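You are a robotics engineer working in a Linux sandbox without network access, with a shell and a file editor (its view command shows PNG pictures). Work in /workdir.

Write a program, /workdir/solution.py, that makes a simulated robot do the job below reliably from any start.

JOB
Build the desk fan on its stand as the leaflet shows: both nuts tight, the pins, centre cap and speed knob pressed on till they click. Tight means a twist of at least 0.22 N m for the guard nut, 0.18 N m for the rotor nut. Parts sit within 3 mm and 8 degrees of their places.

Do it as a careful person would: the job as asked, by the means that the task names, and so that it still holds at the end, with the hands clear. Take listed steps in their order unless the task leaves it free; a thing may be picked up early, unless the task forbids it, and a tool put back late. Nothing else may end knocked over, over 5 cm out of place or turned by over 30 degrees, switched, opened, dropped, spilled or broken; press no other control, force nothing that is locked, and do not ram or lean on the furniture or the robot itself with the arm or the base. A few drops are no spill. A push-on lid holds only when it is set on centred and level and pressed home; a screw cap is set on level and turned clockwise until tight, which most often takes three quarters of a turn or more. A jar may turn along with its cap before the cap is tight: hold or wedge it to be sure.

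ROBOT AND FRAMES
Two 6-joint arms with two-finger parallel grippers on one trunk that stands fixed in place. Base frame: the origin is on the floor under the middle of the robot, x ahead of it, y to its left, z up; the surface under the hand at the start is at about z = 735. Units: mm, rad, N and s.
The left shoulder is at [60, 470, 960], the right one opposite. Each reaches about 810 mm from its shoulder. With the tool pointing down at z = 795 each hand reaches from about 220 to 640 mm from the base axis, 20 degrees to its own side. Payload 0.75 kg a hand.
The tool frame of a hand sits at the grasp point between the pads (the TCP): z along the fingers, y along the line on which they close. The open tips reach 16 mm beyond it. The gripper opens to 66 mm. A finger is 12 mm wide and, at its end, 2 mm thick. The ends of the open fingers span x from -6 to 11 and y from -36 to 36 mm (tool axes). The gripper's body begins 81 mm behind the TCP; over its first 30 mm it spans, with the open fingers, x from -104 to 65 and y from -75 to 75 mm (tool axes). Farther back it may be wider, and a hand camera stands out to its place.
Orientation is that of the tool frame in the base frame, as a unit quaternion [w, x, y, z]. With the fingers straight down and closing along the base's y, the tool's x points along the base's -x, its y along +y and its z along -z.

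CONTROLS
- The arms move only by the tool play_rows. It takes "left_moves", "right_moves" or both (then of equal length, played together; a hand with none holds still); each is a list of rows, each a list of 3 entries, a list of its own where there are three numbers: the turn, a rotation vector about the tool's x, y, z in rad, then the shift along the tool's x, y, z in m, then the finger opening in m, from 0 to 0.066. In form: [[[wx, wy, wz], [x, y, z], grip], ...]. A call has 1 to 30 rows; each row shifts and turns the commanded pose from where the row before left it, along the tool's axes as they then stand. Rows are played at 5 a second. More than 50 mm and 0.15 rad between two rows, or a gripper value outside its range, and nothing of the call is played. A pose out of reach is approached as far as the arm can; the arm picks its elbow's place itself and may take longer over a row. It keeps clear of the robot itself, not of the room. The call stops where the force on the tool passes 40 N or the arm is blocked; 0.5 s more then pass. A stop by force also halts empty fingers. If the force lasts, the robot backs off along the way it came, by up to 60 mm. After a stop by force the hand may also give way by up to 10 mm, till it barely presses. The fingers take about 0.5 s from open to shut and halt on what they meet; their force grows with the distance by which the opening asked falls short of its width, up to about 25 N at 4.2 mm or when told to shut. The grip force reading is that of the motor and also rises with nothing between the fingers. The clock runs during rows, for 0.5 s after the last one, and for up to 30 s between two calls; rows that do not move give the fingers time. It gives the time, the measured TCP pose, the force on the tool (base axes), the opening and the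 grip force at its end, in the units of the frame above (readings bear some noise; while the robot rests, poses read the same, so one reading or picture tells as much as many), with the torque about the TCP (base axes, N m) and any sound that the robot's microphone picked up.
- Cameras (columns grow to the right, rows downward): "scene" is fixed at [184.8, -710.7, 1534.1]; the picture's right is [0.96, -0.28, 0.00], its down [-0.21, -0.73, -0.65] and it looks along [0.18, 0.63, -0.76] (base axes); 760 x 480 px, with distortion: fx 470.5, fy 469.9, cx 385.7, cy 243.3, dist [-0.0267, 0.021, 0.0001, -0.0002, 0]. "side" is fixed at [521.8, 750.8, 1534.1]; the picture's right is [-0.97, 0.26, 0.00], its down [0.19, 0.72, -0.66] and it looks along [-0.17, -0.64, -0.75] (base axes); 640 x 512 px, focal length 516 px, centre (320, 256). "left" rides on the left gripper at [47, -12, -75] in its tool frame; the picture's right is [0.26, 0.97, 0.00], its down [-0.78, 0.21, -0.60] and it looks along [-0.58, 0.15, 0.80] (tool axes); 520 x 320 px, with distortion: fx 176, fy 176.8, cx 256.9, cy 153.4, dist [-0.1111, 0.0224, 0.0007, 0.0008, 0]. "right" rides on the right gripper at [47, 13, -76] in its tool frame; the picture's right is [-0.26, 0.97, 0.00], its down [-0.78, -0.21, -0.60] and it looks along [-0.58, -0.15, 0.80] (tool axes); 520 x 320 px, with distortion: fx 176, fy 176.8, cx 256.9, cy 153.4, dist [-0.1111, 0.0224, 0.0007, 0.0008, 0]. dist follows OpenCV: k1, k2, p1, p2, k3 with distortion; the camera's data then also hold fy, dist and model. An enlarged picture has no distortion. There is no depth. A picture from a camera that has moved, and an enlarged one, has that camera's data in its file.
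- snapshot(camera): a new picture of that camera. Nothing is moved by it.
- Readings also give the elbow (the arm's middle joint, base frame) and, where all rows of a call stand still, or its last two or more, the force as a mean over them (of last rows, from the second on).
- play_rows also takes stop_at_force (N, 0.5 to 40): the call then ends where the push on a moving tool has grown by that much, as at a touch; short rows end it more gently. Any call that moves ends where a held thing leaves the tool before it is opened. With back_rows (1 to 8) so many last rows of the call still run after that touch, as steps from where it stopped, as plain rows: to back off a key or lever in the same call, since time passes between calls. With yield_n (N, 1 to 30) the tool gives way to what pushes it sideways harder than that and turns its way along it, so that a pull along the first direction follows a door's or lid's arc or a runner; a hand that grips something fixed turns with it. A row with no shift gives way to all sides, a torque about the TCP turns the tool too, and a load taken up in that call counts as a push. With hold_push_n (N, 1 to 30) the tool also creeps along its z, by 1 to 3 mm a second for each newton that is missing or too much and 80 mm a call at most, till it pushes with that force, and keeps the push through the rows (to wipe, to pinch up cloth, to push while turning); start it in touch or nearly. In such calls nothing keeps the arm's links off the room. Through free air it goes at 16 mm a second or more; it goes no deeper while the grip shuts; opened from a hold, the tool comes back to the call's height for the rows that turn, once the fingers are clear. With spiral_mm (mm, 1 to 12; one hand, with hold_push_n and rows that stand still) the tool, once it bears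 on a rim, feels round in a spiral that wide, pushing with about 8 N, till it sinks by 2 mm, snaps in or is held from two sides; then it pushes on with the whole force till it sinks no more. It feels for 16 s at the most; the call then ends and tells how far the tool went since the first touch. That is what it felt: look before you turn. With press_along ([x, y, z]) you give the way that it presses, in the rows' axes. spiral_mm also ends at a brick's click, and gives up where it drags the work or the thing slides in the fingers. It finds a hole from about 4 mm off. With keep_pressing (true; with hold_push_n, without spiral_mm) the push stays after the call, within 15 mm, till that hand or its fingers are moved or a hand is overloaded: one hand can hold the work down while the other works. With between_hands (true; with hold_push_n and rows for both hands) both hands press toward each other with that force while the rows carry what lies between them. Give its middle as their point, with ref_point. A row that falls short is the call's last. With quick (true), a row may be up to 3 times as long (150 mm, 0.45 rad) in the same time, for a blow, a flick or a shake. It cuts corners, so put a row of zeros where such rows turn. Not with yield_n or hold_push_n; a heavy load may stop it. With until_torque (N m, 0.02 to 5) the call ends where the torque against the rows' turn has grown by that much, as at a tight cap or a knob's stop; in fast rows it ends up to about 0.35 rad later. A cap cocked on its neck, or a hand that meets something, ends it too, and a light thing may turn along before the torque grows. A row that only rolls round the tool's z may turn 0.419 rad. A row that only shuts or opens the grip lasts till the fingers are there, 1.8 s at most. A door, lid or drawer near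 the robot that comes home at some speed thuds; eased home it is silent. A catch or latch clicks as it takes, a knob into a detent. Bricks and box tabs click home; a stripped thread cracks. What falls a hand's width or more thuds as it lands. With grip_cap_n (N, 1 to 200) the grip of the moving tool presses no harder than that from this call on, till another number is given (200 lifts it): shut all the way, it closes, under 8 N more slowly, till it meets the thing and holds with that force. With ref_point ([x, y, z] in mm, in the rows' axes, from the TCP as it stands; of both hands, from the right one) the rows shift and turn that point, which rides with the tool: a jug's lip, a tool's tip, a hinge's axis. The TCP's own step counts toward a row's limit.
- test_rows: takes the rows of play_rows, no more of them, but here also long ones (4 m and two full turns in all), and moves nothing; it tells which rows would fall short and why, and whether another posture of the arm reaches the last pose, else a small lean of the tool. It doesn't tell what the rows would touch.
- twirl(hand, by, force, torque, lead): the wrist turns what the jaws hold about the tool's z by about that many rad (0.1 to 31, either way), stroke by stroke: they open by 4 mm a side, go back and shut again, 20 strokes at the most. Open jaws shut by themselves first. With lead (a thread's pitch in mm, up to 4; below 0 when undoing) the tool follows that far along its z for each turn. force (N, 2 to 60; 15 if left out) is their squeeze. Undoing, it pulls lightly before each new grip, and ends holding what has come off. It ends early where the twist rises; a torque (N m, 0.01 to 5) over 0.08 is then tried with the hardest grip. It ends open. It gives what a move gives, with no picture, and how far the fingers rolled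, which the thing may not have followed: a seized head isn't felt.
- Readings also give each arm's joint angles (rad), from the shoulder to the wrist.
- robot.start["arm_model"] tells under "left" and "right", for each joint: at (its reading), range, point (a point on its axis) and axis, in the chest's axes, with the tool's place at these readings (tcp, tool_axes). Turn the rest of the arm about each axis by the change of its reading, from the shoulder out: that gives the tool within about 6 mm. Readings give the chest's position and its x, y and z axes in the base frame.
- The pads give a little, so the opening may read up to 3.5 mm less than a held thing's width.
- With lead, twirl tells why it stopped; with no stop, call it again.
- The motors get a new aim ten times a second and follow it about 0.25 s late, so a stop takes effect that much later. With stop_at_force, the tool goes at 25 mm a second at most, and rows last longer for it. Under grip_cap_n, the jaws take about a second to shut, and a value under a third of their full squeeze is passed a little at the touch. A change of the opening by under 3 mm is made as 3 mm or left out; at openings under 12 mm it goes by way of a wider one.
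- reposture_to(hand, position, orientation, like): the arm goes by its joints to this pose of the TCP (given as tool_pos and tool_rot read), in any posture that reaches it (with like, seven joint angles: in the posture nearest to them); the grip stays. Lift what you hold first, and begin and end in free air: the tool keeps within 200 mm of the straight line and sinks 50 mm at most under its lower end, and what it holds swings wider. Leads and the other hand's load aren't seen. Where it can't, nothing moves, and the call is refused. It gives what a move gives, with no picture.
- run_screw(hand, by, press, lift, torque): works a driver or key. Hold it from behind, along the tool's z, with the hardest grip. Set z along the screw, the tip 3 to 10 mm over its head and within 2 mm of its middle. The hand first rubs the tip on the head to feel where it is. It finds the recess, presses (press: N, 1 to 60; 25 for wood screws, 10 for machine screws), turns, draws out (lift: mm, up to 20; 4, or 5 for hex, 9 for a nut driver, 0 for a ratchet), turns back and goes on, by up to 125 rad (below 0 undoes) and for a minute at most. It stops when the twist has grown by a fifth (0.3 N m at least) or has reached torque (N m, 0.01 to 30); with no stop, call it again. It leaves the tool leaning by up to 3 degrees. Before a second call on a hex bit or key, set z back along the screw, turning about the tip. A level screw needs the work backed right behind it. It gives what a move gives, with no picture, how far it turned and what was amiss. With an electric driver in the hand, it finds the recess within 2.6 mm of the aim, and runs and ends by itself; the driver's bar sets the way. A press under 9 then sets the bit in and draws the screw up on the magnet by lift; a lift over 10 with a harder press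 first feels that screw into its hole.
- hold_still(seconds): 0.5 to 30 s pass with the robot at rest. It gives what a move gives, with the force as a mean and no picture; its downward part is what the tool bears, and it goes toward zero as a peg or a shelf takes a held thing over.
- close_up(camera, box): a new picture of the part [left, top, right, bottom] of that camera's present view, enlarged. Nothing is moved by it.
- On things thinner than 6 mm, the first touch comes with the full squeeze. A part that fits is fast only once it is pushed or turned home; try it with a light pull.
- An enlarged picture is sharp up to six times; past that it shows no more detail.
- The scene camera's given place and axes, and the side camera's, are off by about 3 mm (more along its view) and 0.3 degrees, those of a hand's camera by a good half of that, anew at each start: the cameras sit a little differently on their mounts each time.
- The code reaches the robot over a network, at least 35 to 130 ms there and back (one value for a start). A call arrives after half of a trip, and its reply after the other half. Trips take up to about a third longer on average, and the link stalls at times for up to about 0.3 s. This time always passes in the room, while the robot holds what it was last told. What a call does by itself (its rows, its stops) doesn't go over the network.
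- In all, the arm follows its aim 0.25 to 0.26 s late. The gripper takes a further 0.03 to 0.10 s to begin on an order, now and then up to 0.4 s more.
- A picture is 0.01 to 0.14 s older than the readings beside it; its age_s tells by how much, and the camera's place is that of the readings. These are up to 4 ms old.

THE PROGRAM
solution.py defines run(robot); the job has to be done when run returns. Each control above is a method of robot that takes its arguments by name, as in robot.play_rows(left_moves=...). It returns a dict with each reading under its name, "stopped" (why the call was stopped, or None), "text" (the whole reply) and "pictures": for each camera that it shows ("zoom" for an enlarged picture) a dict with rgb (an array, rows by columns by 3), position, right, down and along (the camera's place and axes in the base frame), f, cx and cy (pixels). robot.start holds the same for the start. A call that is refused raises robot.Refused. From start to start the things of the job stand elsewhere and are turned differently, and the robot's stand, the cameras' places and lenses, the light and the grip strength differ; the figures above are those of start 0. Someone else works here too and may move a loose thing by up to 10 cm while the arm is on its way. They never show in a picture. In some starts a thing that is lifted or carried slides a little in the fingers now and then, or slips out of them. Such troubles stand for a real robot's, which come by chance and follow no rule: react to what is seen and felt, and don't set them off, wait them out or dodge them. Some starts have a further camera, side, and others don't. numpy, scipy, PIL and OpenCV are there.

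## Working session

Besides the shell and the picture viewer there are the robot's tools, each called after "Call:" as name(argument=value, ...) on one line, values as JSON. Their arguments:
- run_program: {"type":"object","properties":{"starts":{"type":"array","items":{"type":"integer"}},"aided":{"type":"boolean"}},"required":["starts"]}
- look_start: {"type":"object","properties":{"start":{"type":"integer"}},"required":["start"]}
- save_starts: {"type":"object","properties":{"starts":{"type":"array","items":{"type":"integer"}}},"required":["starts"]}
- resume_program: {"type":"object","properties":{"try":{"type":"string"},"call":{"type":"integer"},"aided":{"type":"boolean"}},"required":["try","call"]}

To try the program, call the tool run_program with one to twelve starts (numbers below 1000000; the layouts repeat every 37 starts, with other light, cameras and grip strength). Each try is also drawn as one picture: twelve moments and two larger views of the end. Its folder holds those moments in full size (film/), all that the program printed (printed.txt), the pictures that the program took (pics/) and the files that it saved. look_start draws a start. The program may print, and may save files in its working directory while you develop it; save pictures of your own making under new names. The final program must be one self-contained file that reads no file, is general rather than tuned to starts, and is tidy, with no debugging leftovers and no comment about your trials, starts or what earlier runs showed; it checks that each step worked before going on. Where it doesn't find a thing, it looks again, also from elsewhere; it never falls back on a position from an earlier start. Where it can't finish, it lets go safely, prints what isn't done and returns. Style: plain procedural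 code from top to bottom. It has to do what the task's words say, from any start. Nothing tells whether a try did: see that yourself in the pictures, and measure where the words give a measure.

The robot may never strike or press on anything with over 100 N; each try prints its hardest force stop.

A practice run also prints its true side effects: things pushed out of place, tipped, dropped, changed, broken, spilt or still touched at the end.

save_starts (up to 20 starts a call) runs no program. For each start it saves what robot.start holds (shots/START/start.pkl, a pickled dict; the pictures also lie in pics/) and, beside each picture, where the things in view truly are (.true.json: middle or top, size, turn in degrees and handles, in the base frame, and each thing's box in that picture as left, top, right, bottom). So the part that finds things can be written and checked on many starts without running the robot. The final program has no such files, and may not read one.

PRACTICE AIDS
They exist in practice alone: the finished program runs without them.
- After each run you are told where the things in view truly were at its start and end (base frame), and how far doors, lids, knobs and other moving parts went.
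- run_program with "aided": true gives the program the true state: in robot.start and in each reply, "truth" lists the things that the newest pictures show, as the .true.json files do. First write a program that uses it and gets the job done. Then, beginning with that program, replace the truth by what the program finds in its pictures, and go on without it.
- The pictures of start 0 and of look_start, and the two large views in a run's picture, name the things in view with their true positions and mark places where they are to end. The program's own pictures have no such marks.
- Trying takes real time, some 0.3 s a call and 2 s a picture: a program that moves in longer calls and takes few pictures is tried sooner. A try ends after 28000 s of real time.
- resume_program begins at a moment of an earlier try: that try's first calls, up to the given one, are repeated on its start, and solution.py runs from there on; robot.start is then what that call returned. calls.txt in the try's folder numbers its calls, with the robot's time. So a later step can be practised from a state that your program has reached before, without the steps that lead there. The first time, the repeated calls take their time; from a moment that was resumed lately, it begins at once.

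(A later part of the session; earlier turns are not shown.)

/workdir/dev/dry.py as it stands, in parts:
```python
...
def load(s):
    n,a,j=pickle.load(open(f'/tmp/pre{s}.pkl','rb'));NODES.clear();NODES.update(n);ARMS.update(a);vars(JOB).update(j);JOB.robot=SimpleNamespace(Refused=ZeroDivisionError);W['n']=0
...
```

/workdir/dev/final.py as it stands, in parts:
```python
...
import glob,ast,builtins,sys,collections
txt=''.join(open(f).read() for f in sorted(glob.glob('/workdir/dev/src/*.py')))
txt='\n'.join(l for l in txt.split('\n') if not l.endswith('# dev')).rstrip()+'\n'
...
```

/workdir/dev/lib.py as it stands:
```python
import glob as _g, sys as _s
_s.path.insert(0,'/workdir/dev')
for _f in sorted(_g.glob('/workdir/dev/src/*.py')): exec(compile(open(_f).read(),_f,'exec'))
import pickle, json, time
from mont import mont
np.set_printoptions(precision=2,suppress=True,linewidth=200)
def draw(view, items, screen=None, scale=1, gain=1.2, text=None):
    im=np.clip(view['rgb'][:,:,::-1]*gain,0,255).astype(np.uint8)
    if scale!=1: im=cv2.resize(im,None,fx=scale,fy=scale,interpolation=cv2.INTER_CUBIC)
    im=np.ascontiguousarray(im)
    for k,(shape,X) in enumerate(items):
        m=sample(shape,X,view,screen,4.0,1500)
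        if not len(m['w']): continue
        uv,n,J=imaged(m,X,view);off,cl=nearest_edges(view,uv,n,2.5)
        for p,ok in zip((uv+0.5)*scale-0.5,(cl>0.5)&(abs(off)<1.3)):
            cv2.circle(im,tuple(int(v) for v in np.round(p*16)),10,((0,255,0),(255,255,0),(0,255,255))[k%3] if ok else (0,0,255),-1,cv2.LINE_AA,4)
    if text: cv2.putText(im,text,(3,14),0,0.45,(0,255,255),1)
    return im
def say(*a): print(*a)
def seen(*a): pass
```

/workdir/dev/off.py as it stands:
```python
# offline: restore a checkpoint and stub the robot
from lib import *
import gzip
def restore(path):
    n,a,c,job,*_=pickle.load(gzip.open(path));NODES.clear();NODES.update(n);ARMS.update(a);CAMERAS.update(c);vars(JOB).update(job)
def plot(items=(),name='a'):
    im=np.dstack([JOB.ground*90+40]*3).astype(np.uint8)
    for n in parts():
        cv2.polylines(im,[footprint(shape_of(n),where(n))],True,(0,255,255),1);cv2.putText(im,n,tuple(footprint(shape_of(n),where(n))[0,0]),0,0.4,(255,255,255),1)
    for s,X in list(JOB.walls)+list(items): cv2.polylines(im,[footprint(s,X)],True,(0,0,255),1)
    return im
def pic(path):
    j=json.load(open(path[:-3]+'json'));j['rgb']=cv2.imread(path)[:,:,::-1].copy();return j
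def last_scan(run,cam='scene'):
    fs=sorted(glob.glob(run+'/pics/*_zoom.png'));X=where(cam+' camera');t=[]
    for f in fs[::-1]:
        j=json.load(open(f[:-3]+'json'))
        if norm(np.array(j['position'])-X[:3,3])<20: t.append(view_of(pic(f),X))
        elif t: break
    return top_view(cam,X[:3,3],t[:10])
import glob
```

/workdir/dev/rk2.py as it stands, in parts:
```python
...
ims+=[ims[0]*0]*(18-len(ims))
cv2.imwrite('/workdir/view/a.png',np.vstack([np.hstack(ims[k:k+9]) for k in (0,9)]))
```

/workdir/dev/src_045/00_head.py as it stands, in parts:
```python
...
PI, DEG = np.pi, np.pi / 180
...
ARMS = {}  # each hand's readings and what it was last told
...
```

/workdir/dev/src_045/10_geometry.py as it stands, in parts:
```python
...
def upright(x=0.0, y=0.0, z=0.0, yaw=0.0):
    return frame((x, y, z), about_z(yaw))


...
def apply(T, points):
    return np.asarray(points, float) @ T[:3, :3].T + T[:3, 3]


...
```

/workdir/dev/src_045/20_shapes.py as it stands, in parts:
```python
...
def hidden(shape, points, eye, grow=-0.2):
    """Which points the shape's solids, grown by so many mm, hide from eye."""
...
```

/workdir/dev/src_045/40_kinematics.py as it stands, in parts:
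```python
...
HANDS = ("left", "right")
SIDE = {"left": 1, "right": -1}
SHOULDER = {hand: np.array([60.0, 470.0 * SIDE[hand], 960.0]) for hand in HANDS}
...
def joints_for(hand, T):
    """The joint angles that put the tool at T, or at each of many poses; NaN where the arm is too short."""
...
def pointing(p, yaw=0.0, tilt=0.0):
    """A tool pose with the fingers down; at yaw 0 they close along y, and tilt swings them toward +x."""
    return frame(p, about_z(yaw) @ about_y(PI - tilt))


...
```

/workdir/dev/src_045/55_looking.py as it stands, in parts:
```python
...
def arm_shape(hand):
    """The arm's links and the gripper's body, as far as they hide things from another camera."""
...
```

View /workdir/runs/045_start44/film.png

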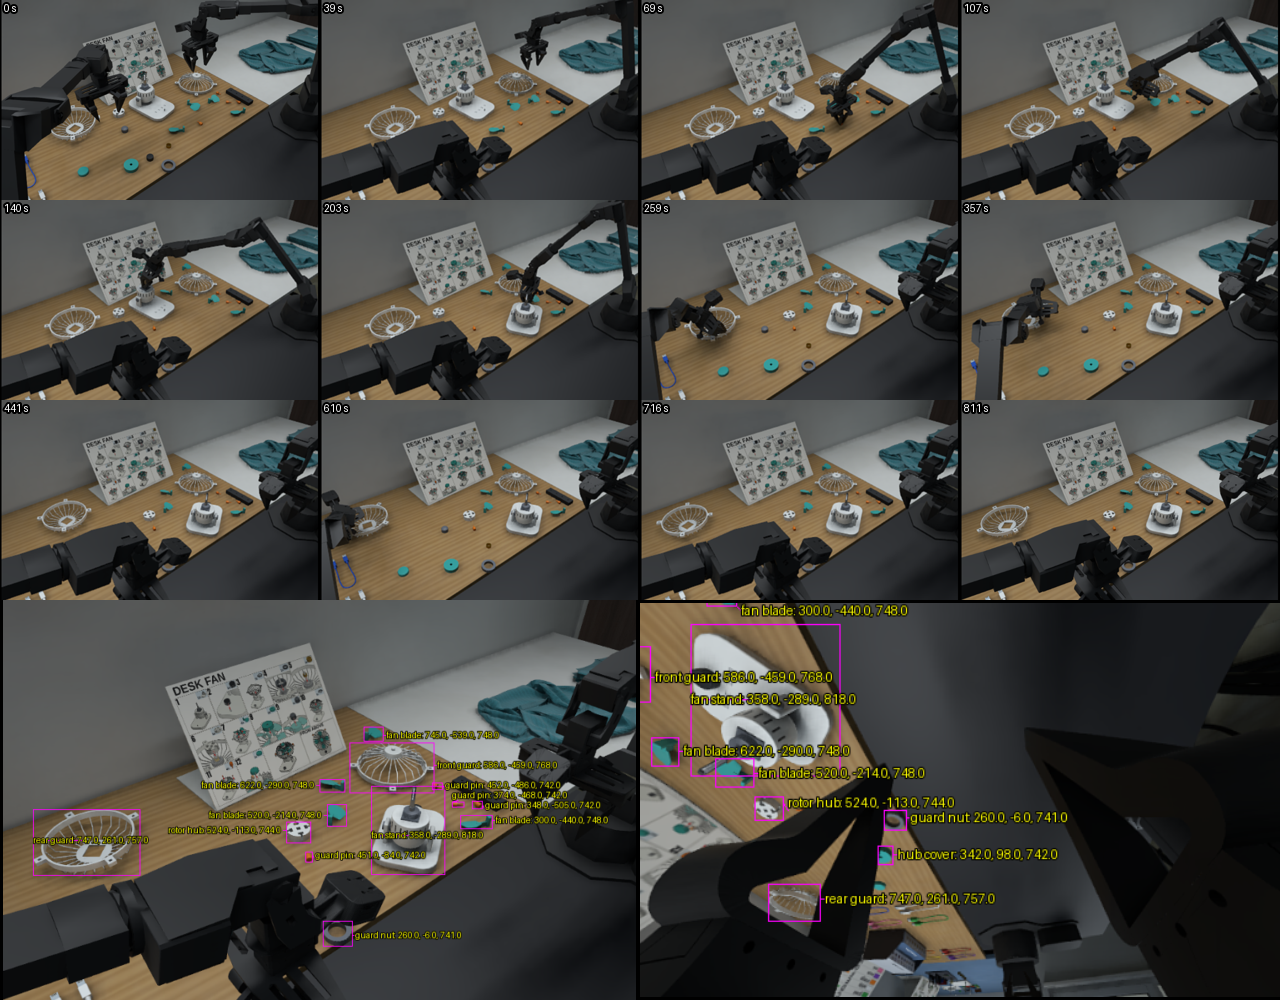

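```bash
cd /workdir && export OMP_NUM_THREADS=1 && cat dev/src/00_head.py; sed -n 1,200p dev/src/30_fitting.py; cat dev/src/20_shapes.py | sed -n 60,113p
```

```text
"""Builds the desk fan as its leaflet shows."""
import itertools
from types import SimpleNamespace

import cv2
import numpy as np
from numpy.linalg import norm
from scipy.linalg import block_diag
from scipy.spatial import ConvexHull
from scipy.spatial.transform import Rotation

PI, DEG = np.pi, np.pi / 180
EDGE_NOISE = 1.0  # px
JOB = SimpleNamespace(robot=None, cov=np.zeros((0, 0)), table=735.0, edge=150.0, ground=None, walls=[], planned=[],
                      clicks=0, tried=[])
ARMS = {}  # each hand's readings and what it was last told
CAMERAS = {}  # each camera's whole view
NODES = {}  # all that has a pose: the hands, the cameras and the parts


class Trouble(Exception):
    """A step did not go as planned."""


# ---------------------------------------------------------------- fitting a shape's edges to pictures

def view_of(picture, pose=None):
    """A picture with its camera's pose (x right, y down, z along the view)."""
    if pose is None:
        axes = np.array([picture["right"], picture["down"], picture["along"]], float).T
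        pose = frame(picture["position"], Rotation.from_matrix(axes).as_matrix())
    return {"rgb": picture["rgb"], "pose": pose, "f": picture["f"], "dist": picture.get("dist"),
            "centre": np.array([picture["cx"], picture["cy"]]) - 0.5, "size": np.array(picture["rgb"].shape[1::-1])}


def project(view, points):
    c = apply(inv(view["pose"]), points)
    xy = c[..., :2] / np.maximum(c[..., 2:], 5.0)
    if view["dist"] is not None:
        r2 = np.minimum((xy ** 2).sum(-1, keepdims=True), 4.0)
        xy = xy * (1 + view["dist"][0] * r2 + view["dist"][1] * r2 ** 2)
    return xy * view["f"] + view["centre"]


def in_view(view, uv, border=3):
    return ((uv > border) & (uv < view["size"] - 1 - border)).all(-1)


def rays(view, uv):
    xy = (np.asarray(uv, float) - view["centre"]) / view["f"]
    return np.concatenate([xy, np.ones_like(xy[..., :1])], -1) @ view["pose"][:3, :3].T


def on_level(view, uv, z):
    eye, d = view["pose"][:3, 3], rays(view, uv)
    return eye + d * (z - eye[2]) / d[..., 2:]


def gradients(view):
    """Colour gradients relative to the brightness around them, and the strength that mere grain reaches."""
    if "gx" not in view:
        image = cv2.GaussianBlur(view["rgb"].astype(np.float32), (0, 0), 0.9)
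        level = 32 * (cv2.blur(cv2.blur(image, (15, 15)), (15, 15)).mean(2, keepdims=True) + 40)
        view["gx"] = cv2.Scharr(image, -1, 1, 0) / level
        view["gy"] = cv2.Scharr(image, -1, 0, 1) / level
        strength = norm(view["gx"][::3, ::3], axis=2)
        view["grain"] = max(float(np.percentile(np.r_[strength[strength > 1e-6], 0], 40)), 0.003)
    return view["gx"], view["gy"], view["grain"]


def edge_distances(view):
    """For each of eight directions, every pixel's distance to the nearest edge of about that direction."""
    if "distance" not in view:
        gx, gy, grain = gradients(view)
        xx, yy, xy = (gx * gx).sum(2), (gy * gy).sum(2), (gx * gy).sum(2)
        angle = 0.5 * np.arctan2(2 * xy, xx - yy)
        strength = np.minimum(np.sqrt(xx + yy) / grain, 300) * 100
        edges = cv2.Canny((strength * np.cos(angle)).astype(np.int16), (strength * np.sin(angle)).astype(np.int16),
                          330, 600, L2gradient=True) > 0
        view["distance"] = np.array([
            cv2.distanceTransform(np.uint8(~(edges & (abs(wrap(angle - k * PI / 8, PI)) < 0.36))), cv2.DIST_L2, 3)
            for k in range(8)])
    return view["distance"]


def sample(shape, X, view, screen=None, spacing=5.0, most=700):
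    """Points on the shape's visible edges: place and direction in the shape's frame, and weight."""
    eye = apply(inv(X), view["pose"][:3, 3])
    edges = outline_from(shape, eye)
    a, b = project(view, apply(X, edges[:, :3])), project(view, apply(X, edges[:, 3:6]))
    near = ((np.maximum(a, b) > 0) & (np.minimum(a, b) < view["size"])).all(1) & (edges[:, 6] > 0)
    length = np.minimum(norm(a - b, axis=1), 800) * near * np.sqrt(edges[:, 6])
    total = np.cumsum(length)
    marks = np.arange(spacing / 2, total[-1], max(spacing, total[-1] / (3 * most)))
    index = np.searchsorted(total, marks)
    share = (1 - (total[index] - marks) / length[index])[:, None]
    points = edges[index, :3] * (1 - share) + edges[index, 3:6] * share
    outer = apply(X, points)
    keep = np.flatnonzero(in_view(view, project(view, outer)) & (apply(inv(view["pose"]), outer)[:, 2] > 20))
    keep = keep[~hidden(shape, points[keep], eye)]
    if screen is not None:
        keep = keep[~hidden(screen, outer[keep], view["pose"][:3, 3], 0.3)]
    keep = keep[np.linspace(0, len(keep) - 1, min(most, len(keep))).astype(int)]
    index = index[keep]
    return {"P": points[keep], "D": unit(edges[index, 3:6] - edges[index, :3]), "w": np.sqrt(edges[index, 6]),
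            "index": index, "share": share[keep]}


def imaged(marks, X, view):
    """Where the sampled points fall in the picture, their edges' normals, and how a nudge of X moves them."""
    points = apply(X, marks["P"])
    c = apply(inv(view["pose"]), points)
    depth = np.maximum(c[:, 2], 5.0)
    A = (np.eye(2, 3) - (c[:, :2] / depth[:, None])[:, :, None] * [0, 0, 1]) @ view["pose"][:3, :3].T
    A *= (view["f"] / depth)[:, None, None]
    tangent = unit(np.einsum("nij,nj->ni", A, marks["D"] @ X[:3, :3].T))
    J = np.concatenate([A, np.cross((points - X[:3, 3])[:, None], A)], 2)
    return c[:, :2] / depth[:, None] * view["f"] + view["centre"], tangent[:, ::-1] * [1, -1], J


def nearest_edges(view, uv, normal, reach):
    """The offset of the likeliest edge along each normal, and how clear it is (0 to 1)."""
    gx, gy, grain = gradients(view)
    d = np.arange(-reach - 1, reach + 1.01, 0.5)
    slope = 0
    for aside in (-1.5, 0, 1.5):
        at = np.float32(uv[:, None] + d[:, None] * normal[:, None] + aside * (normal[:, ::-1] * [1, -1])[:, None])
        slope = slope + sum(cv2.remap(g, at, None, cv2.INTER_LINEAR) * normal[:, k, None, None]
                            for k, g in enumerate((gx, gy))) / 3
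    g = cv2.GaussianBlur(norm(slope, axis=2), (3, 1), 0)
    before, here, after = g[:, :-2], g[:, 1:-1], g[:, 2:]
    clear = here ** 3 / (here ** 3 + (3.5 * grain) ** 3) * ((here >= before) & (here > after))
    k = (clear * here ** 0.3 * np.exp(-(d[1:-1] / reach) ** 2 * 1.5)).argmax(1)
    n = np.arange(len(uv))
    bend = np.minimum(before[n, k] - 2 * here[n, k] + after[n, k], -1e-9)
    return d[1:-1][k] + np.clip(0.25 * (before[n, k] - after[n, k]) / bend, -0.5, 0.5), clear[n, k]


def search(shape, X, cov, views, screen=None, tries=1500):
    """The pose near X, within cov, whose edges lie closest to edges in the pictures."""
    random = np.random.default_rng(0)
    seen = [(view, sample(shape, X, view, screen, 4.0, 260 // len(views))) for view in views]
    seen = [(view, marks) for view, marks in seen if len(marks["w"]) > 3]
    if not seen:
        return X
    root = np.linalg.cholesky(cov + 1e-12 * np.eye(6))
    best, cloud = np.zeros(6), np.eye(6)
    for turn in range(6):
        z = best + random.standard_normal((tries * (3 if turn == 0 else 1), 6)) @ np.linalg.cholesky(cloud).T
        z[0] = best
        Y = nudged(X, root @ best)
        score, weight = 0, 0
        for view, marks in seen:
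            uv, normal, J = imaged(marks, Y, view)
            shift = np.float32(J @ root).reshape(-1, 6) @ np.float32(z - best).T
            blur = np.clip(0.22 * np.sqrt((shift[:, :100] ** 2).mean()), 1.3, 9.0)
            u = np.clip(np.float32(uv[:, :1] + 0.5) + shift[0::2], 0, view["size"][0] - 1).astype(np.int32)
            v = np.clip(np.float32(uv[:, 1:] + 0.5) + shift[1::2], 0, view["size"][1] - 1).astype(np.int32)
            way = np.round(np.arctan2(normal[:, 1], normal[:, 0]) * 8 / PI).astype(int) % 8
            distance = edge_distances(view)[way[:, None], v, u]
            score = score + marks["w"] @ (1 / (1 + (distance / blur) ** 2))
            weight += marks["w"].sum()
        order = np.argsort(0.002 * (z ** 2).sum(1) - score / weight)
        best = z[order[0]]
        away = z[order[:40]] - best
        cloud = 0.6 * away.T @ away / 40 + 0.04 * cloud
    return nudged(X, root @ best)


def refine(shape, X, prior, cov, views, screen=None, reaches=(5, 4, 3, 2.5, 2.5, 2.5)):
    """Least squares on the edge offsets. Gives the pose, what the pictures tell about it, and the share of the
    edges that was found."""
    stiffness = np.linalg.inv(cov + 1e-12 * np.eye(6))
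    for turn, reach in enumerate(reaches):
        if turn in (0, 3):
            seen = [(view, sample(shape, X, view, screen)) for view in views]
        H, pull, found, count = np.zeros((6, 6)), np.zeros(6), 0.0, 0.0
        for view, marks in seen:
            if len(marks["w"]):
                uv, normal, J = imaged(marks, X, view)
                J = np.einsum("ni,nij->nj", normal, J)
                offset, clear = nearest_edges(view, uv, normal, reach)
                w = marks["w"] * clear / (1 + (offset / (0.3 * reach)) ** 2) ** 2
                H += (J.T * w) @ J / EDGE_NOISE ** 2
                pull += (J.T * w) @ offset / EDGE_NOISE ** 2
                found += marks["w"] @ (clear * (abs(offset) < 1.3))
                count += marks["w"].sum()
        pull += H @ gap(prior, X)
        step = np.linalg.solve(H + stiffness, pull)
        X = nudged(prior, step)
    return {"pose": X, "info": H, "pull": pull, "match": found / max(count, 10.0), "count": count,
            "surprise": step @ stiffness @ step}


def fit(shape, X, cov, views, screen=None):
    """The better of the fits begun at X and at what a wide search finds."""
    fits = [refine(shape, Y, X, cov, views, screen) for Y in (X, search(shape, X, cov, views, screen))]
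    return max(fits, key=lambda f: f["match"])


            whole["blocks"].append(np.c_[normals, planes[:, 3] + normals @ T[:3, 3]])
    return whole


def repeated(shape, n, first=0.0):
    return joined(*[(shape, upright(yaw=first + k * 2 * PI / n)) for k in range(n)])


def outline_from(shape, eye):
    """The shape's edges together with the outlines of its tubes and of its rounded body as seen from eye."""
    t = shape["tubes"]
    axis = unit(t[:, 3:6] - t[:, :3])
    out = eye - t[:, :3]
    ahead = (out * axis).sum(1, keepdims=True)
    out = out - ahead * axis
    r_at_eye = t[:, 6:7] + (t[:, 7:8] - t[:, 6:7]) * ahead / norm(t[:, 3:6] - t[:, :3], axis=1, keepdims=True)
    cos = r_at_eye / np.maximum(norm(out, axis=1, keepdims=True), 1e-6)
    weight = t[:, 9:10] * (abs(cos) < 1)
    sides = []
    for sign in (-1, 1):
        n = cos * unit(out) + sign * np.sqrt(np.maximum(1 - cos ** 2, 0)) * np.cross(axis, unit(out))
        sides.append(np.c_[t[:, :3] + n * t[:, 6:7], t[:, 3:6] + n * t[:, 7:8], weight])
    if "body" in shape:
        sight = shape["body"] - eye
        flat = sight @ np.linalg.svd(sight, full_matrices=False)[2].T
        rim = shape["body"][ConvexHull(flat[:, 1:] / flat[:, :1]).vertices]
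        sides.append(np.c_[rim, np.roll(rim, -1, 0), np.ones(len(rim))])
    return np.concatenate([shape["edges"]] + sides)


def hidden(shape, points, eye, grow=-0.2):
    """Which points the shape's solids, grown by so many mm, hide from eye."""
    ray = eye - points
    out = np.zeros(len(points), bool)
    with np.errstate(all="ignore"):
        for planes in shape["blocks"]:
            rate = ray @ planes[:, :3].T
            t = (planes[:, 3] + grow - points @ planes[:, :3].T) / rate
            out |= np.where(rate < 0, t, 0).max(1, initial=0) < np.where(rate >= 0, t, 1).min(1, initial=1)
        t = shape["tubes"]
        axis, length = unit(t[:, 3:6] - t[:, :3]), norm(t[:, 3:6] - t[:, :3], axis=1)
        along, rate = points @ axis.T - (t[:, :3] * axis).sum(1), ray @ axis.T
        ends = (-grow - along) / rate, (length + grow - along) / rate
        a = (ray ** 2).sum(1)[:, None] - rate ** 2
        b = ((points * ray).sum(1)[:, None] - ray @ t[:, :3].T - along * rate) / a
        c = (points ** 2).sum(1)[:, None] - 2 * points @ t[:, :3].T + (t[:, :3] ** 2).sum(1) - along ** 2
        half = np.sqrt(b ** 2 - (c - (t[:, 6:8].min(1) + grow) ** 2) / a)
        enter = np.maximum(np.maximum(np.minimum(*ends), -b - half), 0)
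        leave = np.minimum(np.minimum(np.maximum(*ends), -b + half), 1)
        half = np.sqrt(b ** 2 - (c - (t[:, 8] - grow) ** 2) / a)
        through = (t[:, 8] > 0) & (enter > -b - half) & (leave < -b + half)
    return out | ((enter < leave) & ~through).any(1)
```

```bash
cd /workdir && export OMP_NUM_THREADS=1 && cat > /tmp/b.py <<'E'
import sys;sys.path.insert(0,'/workdir/dev')
from off import *
ims=[]
for r in ('045_start17','045_start91','043_start12','045_start46','045_start86','045_start8','045_start11','045_start13','045_start16'):
    restore(f'/workdir/runs/{r}/ck_survey.pkl.gz');im=plot();cv2.putText(im,r,(10,50),0,1.5,(255,255,255),2);ims.append(cv2.resize(im,None,fx=0.4,fy=0.4,interpolation=cv2.INTER_AREA))
cv2.imwrite('/workdir/view/a.png',np.vstack([np.hstack(ims[k:k+3]) for k in (0,3,6)]))
E
python /tmp/b.py
```

```text
(no output)
```

View /workdir/view/a.png

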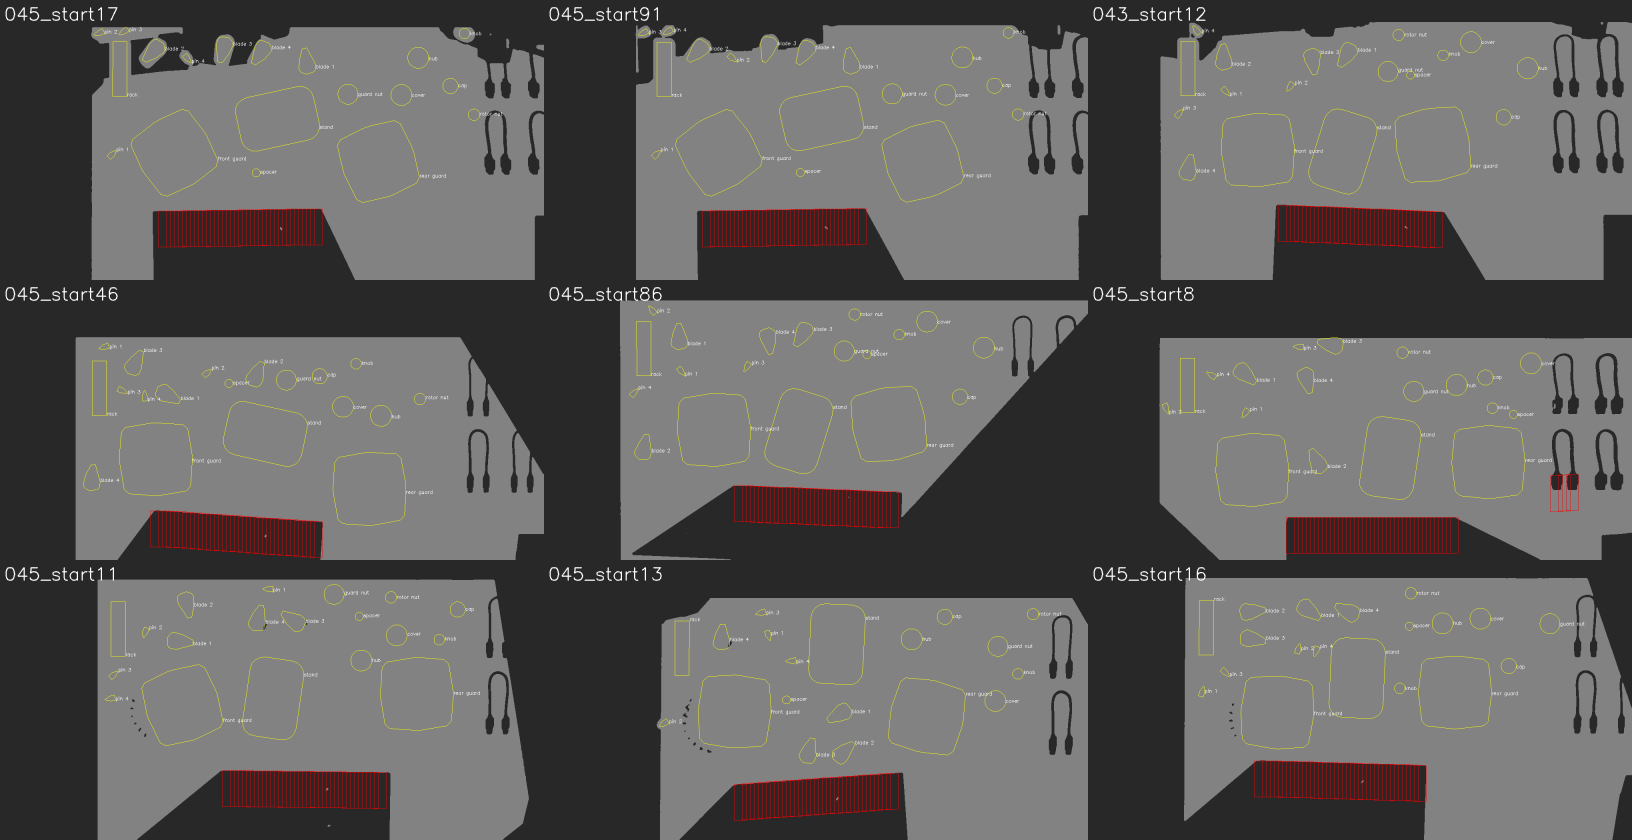

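```bash
cd /workdir && export OMP_NUM_THREADS=1 && cat > /tmp/b.py <<'E'
import sys,os;sys.path.insert(0,'/workdir/dev')
from off import *
np.set_printoptions(precision=2,suppress=True,linewidth=200)
restore('/workdir/runs/045_start44/ck_survey.pkl.gz')
seen={}
for d in glob.glob('/workdir/runs/*_start*')+glob.glob('/workdir/shots/*'):
    s=int(d.split('start')[-1].split('/')[-1])
    if os.path.exists(d+'/pics/000_scene.json'): seen[s]=d
x,y=np.mgrid[200:650:15,-500:521:15].reshape(2,-1);P=np.c_[x,y,0*x+735.]
TH=(-135,-90,0,45,90,135,170)
sh={}
for h in HANDS:
    for th in TH:
        a=th*DEG*SIDE[h];ARMS[h]['q']=joints_for(h,pointing(apply(upright(*SHOULDER[h][:2],735,a),(230,0,260)),a));sh[h,th]=arm_shape(h)
print(TH)
for cam in ('scene','side'):
  for s in sorted(seen):
    e=np.array(json.load(open(seen[s]+'/pics/000_%s.json'%cam))['position'])
    r={h:[round(100*hidden(sh[h,th],P,e).mean()) for th in TH] for h in HANDS}
    if max(r['left'][1],r['right'][1])>0: print(cam,s,e.round(),r['left'],r['right'])
E
python /tmp/b.py
```

```text
(-135, -90, 0, 45, 90, 135, 170)
scene 7 [ -88.  423. 1993.] [1, 3, 10, 1, 2, 5, 4] [0, 1, 0, 0, 0, 0, 0]
scene 12 [-135. -697. 1956.] [0, 0, 0, 0, 0, 0, 0] [8, 10, 17, 9, 7, 8, 8]
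scene 13 [  35.  911. 1416.] [21, 9, 33, 76, 16, 13, 20] [0, 0, 0, 0, 0, 0, 0]
scene 17 [-252. -592. 1905.] [0, 1, 0, 0, 0, 0, 0] [13, 21, 17, 12, 13, 13, 12]
scene 44 [-182.  375. 1460.] [19, 52, 4, 14, 16, 12, 8] [0, 0, 0, 0, 0, 0, 0]
scene 46 [  -9.  751. 1905.] [3, 1, 17, 8, 0, 4, 5] [0, 0, 0, 0, 0, 0, 0]
scene 49 [   8. 1168. 1569.] [14, 6, 38, 55, 8, 9, 14] [0, 0, 0, 0, 0, 0, 0]
scene 91 [-185. -656. 1898.] [0, 0, 0, 0, 0, 0, 0] [11, 17, 18, 12, 12, 11, 11]
scene 154 [  40. 1132. 1572.] [11, 2, 44, 51, 1, 7, 11] [0, 0, 0, 0, 0, 0, 0]
scene 165 [  -45. -1274.  1932.] [0, 0, 0, 0, 0, 0, 0] [7, 3, 27, 24, 4, 7, 9]
scene 202 [  -3.  -10. 1838.] [0, 1, 0, 0, 0, 0, 0] [0, 0, 0, 0, 0, 0, 0]
side 8 [ -136. -1077.  2160.] [0, 0, 0, 0, 0, 0, 0] [6, 5, 18, 14, 5, 6, 7]
side 11 [-262. -737. 1745.] [0, 0, 0, 0, 0, 0, 0] [28, 39, 26, 31, 29, 21, 23]
side 15 [  12. 1554. 1858.] [6, 1, 35, 30, 0, 4, 8] [0, 0, 0, 0, 0, 0, 0]
side 79 [-302. -664. 1795.] [0, 0, 0, 0, 0, 0, 0] [25, 37, 22, 24, 24, 20, 19]
side 117 [-235. -577. 1881.] [0, 1, 0, 0, 0, 0, 0] [12, 21, 17, 11, 13, 13, 12]
side 202 [  22.  853. 1431.] [33, 18, 46, 77, 21, 20, 30] [0, 0, 0, 0, 0, 0, 0]
```

```bash
cd /workdir && grep -n -A75 "bear 7" runs/045_start16/log.txt | cut -c1-260 | grep -v "blade\|pin \|guard\|cover\|cap\|hub\|spacer\|nut" | head -70
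```

```text
140: 260.1 c223 bear 7 [0.2 1.9 8.9] [-0.23  0.7  -0.49]
141- 261.4 c224 bear 11 [ 0.  -0.8 15.2] [-0.17  0.59 -0.97]
142- 262.5 c225   < play_rows None ["left hand out of reach, approached as far as the arm can: row 2 (row 2: the arm would meet the robot's body; short by 3.0 mm and 0.0 rad)"]
143- 262.5 c225 bear 15 [-1.3  4.4 14.2] [-0.21  0.71 -0.86]
144- 263.3 c226   < play_rows None ["left hand out of reach, approached as far as the arm can: row 1 (row 1: the arm would meet the robot's body; short by 3.0 mm and 0.0 rad)"]
145- 263.3 c226 bear 19 [-0.2  3.7 14.1] [-0.21  0.71 -0.86]
146- 264.2 c227   < play_rows None ["left hand out of reach, approached as far as the arm can: row 1 (row 1: the arm would meet the robot's body; short by 3.0 mm and 0.0 rad)"]
147- 264.2 c227 bear 23 [-1.7  4.1 14.2] [-0.21  0.71 -0.86]
148- 269.5 c231   see 087 scene stand m0.87 n753 s3  [-0.1 -0.7 -0. ] [-0.2 -0.1  0.7]
149- 269.5 c232   see 088 side stand m0.90 n766 s1  [-0.1  0.5 -0.6] [0.  0.  0.2]
150- 269.5 c233   see 089 left stand m0.89 n520 s2  [-0.   0.7 -1.1] [ 0.1 -0.   0.1]
151- 269.5 c234   see 090 left knob m0.51 n74 s10 BAD [ 4.4 -9.3 -8.6] [ 8.2 -4.2 -1.8]
152- 269.5 c235   see 091 scene knob m0.87 n46 s5  [ 2.9 -2.6  0.2] [-1.2  4.1 -0.1]
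153- 269.5 c236   see 092 side knob m0.37 n41 s17 BAD [  1.  -15.   -7.1] [ 7.8  3.9 -0.2]
154- 269.5 c236 DONE knob rel [   6.6  -109.99   35.19] [-4.2 -0.8 30.6] [ 6.93 15.49  4.24] [False, True, False]
155- 269.5 c236 TROUBLE the knob does not sit right
156- 284.6 c243   see 093 scene stand m0.86 n762 s1  [-0.  -0.2 -0. ] [-0.2 -0.1  0.1]
157- 284.6 c244   see 094 side stand m0.91 n761 s1  [-0.1  0.8 -1.3] [ 0.  -0.  -0.1]
175- 284.6 c261 GONE []
176- 284.6 c261 PLAN knob right cost 0.06 True [243. -70. 755.] tilt [4. 0.]
177- 294.4 c263   see 112 right knob m0.36 n67 s12 BAD [-0.2 -3.4 -6.7] [ 2.2 -1.9 -0.2]
178- 294.4 c264 SEARCH knob right 0.343177515397639 52.0 [  5.17  -3.55 -35.14   0.07  -0.03   0.71]
179- 294.4 c264 TROUBLE the knob is not where it was
180- 304.8 c271   see 113 scene stand m0.86 n760 s1  [ 0.  -0.4 -0.2] [-0.2 -0.1  0. ]
181- 304.8 c272   see 114 side stand m0.90 n774 s1  [-0.1  0.7 -1. ] [ 0.  -0.  -0.1]
199- 304.8 c289 GONE ['knob']
200- 304.8 c299   seed knob [ 260. -316.  750.] 0.28 13
201- 304.8 c299   seed knob [170. 579. 750.] 0.57 18
202- 304.8 c299   seed knob [ 370. -317.  750.] 0.05 5
203- 304.8 c299   seed knob [183. 373. 750.] 0.18 20
204- 304.8 c299   seed knob [ 180. -117.  750.] 0.14 24
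205- 304.8 c309   seed knob [ 184. -326.  750.] 0.48 18
206- 304.8 c309   seed knob [ 184. -264.  750.] 0.56 18
207- 304.8 c309   seed knob [ 184. -263.  750.] 0.5 18
208- 304.8 c309   seed knob [ 184. -225.  750.] 0.3 19
209- 304.8 c309   seed knob [187. -91. 750.] 0.42 19
210- 319.4 c316   seed knob [472. 152. 750.] 0.0 4
211- 319.4 c316   seed knob [184.  68. 750.] 0.6 19
212- 319.4 c316   seed knob [186. 144. 750.] 0.53 18
213- 319.4 c316   seed knob [ 365. -313.  750.] 0.0 0
214- 319.4 c316   seed knob [572. 105. 750.] 0.0 0
215- 325.8 c322   seed knob [185. -66. 750.] 0.64 19
```

```bash
cd /workdir && sed -n 120,139p runs/045_start16/log.txt | cut -c1-150; RUN=045 dev/V 16 3 520 84 86 89 90 91 92 112 113 114
```

```text
 238.7 c199   see 074 side knob m1.00 n10 s0 BAD [-0.2  0.6 -0.3] [-0.2  0.  -0. ]
 238.7 c200   see 075 left knob m0.95 n110 s1  [0.  0.1 0.1] [ 0.4 -0.2 -4.9]
 242.0 c202   see 076 left knob m0.95 n79 s0  [-0. -0. -0.] [ 0.1  0.1 -1. ]
 242.0 c203   see 077 scene stand m0.87 n764 s3  [ 0.2 -0.6 -0.3] [-0.2 -0.1  0.1]
 242.0 c204   see 078 side stand m0.89 n769 s2  [-0.2  0.6 -0.5] [ 0.   0.  -0.1]
 242.0 c205   see 079 left stand m0.91 n341 s1  [ 0.4  0.2 -0.2] [-0.  -0.1  0.2]
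 242.0 c206   see 080 scene knob m1.00 n32 s0  [ 0.2 -2.4 -2. ] [-0.4 -0.   0.4]
 242.0 c207   see 081 side knob m0.70 n7 s0 BAD [-0.2  0.4 -0.4] [-0.1 -0.   0.3]
 242.0 c208   see 082 left knob m0.97 n110 s0  [-0.1  0.1  0.2] [ 0.1  0.1 -0.4]
 245.6 c210   see 083 left knob m0.95 n80 s0  [-0.   0.   0.1] [ 0.1  0.1 -1.2]
 245.6 c211   see 084 left stand m0.84 n233 s1  [ 0.1  0.3 -0.4] [-0.   0.   0.1]
 250.4 c216 lined up True knob rel [   0.39 -112.1    30.9 ] [-0.   0.2 30.2]
 252.2 c217 pushed knob rel [   1.86 -111.94   28.47] [-0.1 -0.3 30.2]
 253.3 c218 bear 4 [-0.4  2.8  7.8] [ 0.  -0.1 -0.2]
 256.1 c219   < play_rows stopped in row 5 (left hand): it sank and bears again, or is held from two sides; the commanded pose is now the measured one
 256.1 c219 spiral knob rel [  -0.12 -112.02   20.36] [ 0.   0.1 30.1]
 256.1 c220   see 085 left knob m0.94 n83 s4  [-0.1  1.   0.5] [ 2.9 -0.4 -3.3]
 256.1 c221   see 086 left stand m0.83 n138 s1  [ 0.6 -0.1 -0.2] [-0.1 -0.1 -0.7]
 256.1 c221 load knob rel [   0.1  -112.19   20.6 ] [ 1.1  1.8 30.2] [0.13 0.9  2.06]
 258.3 c222 down knob rel [   0.26 -112.31   21.15] [-0.1  0.1 30.4]
```

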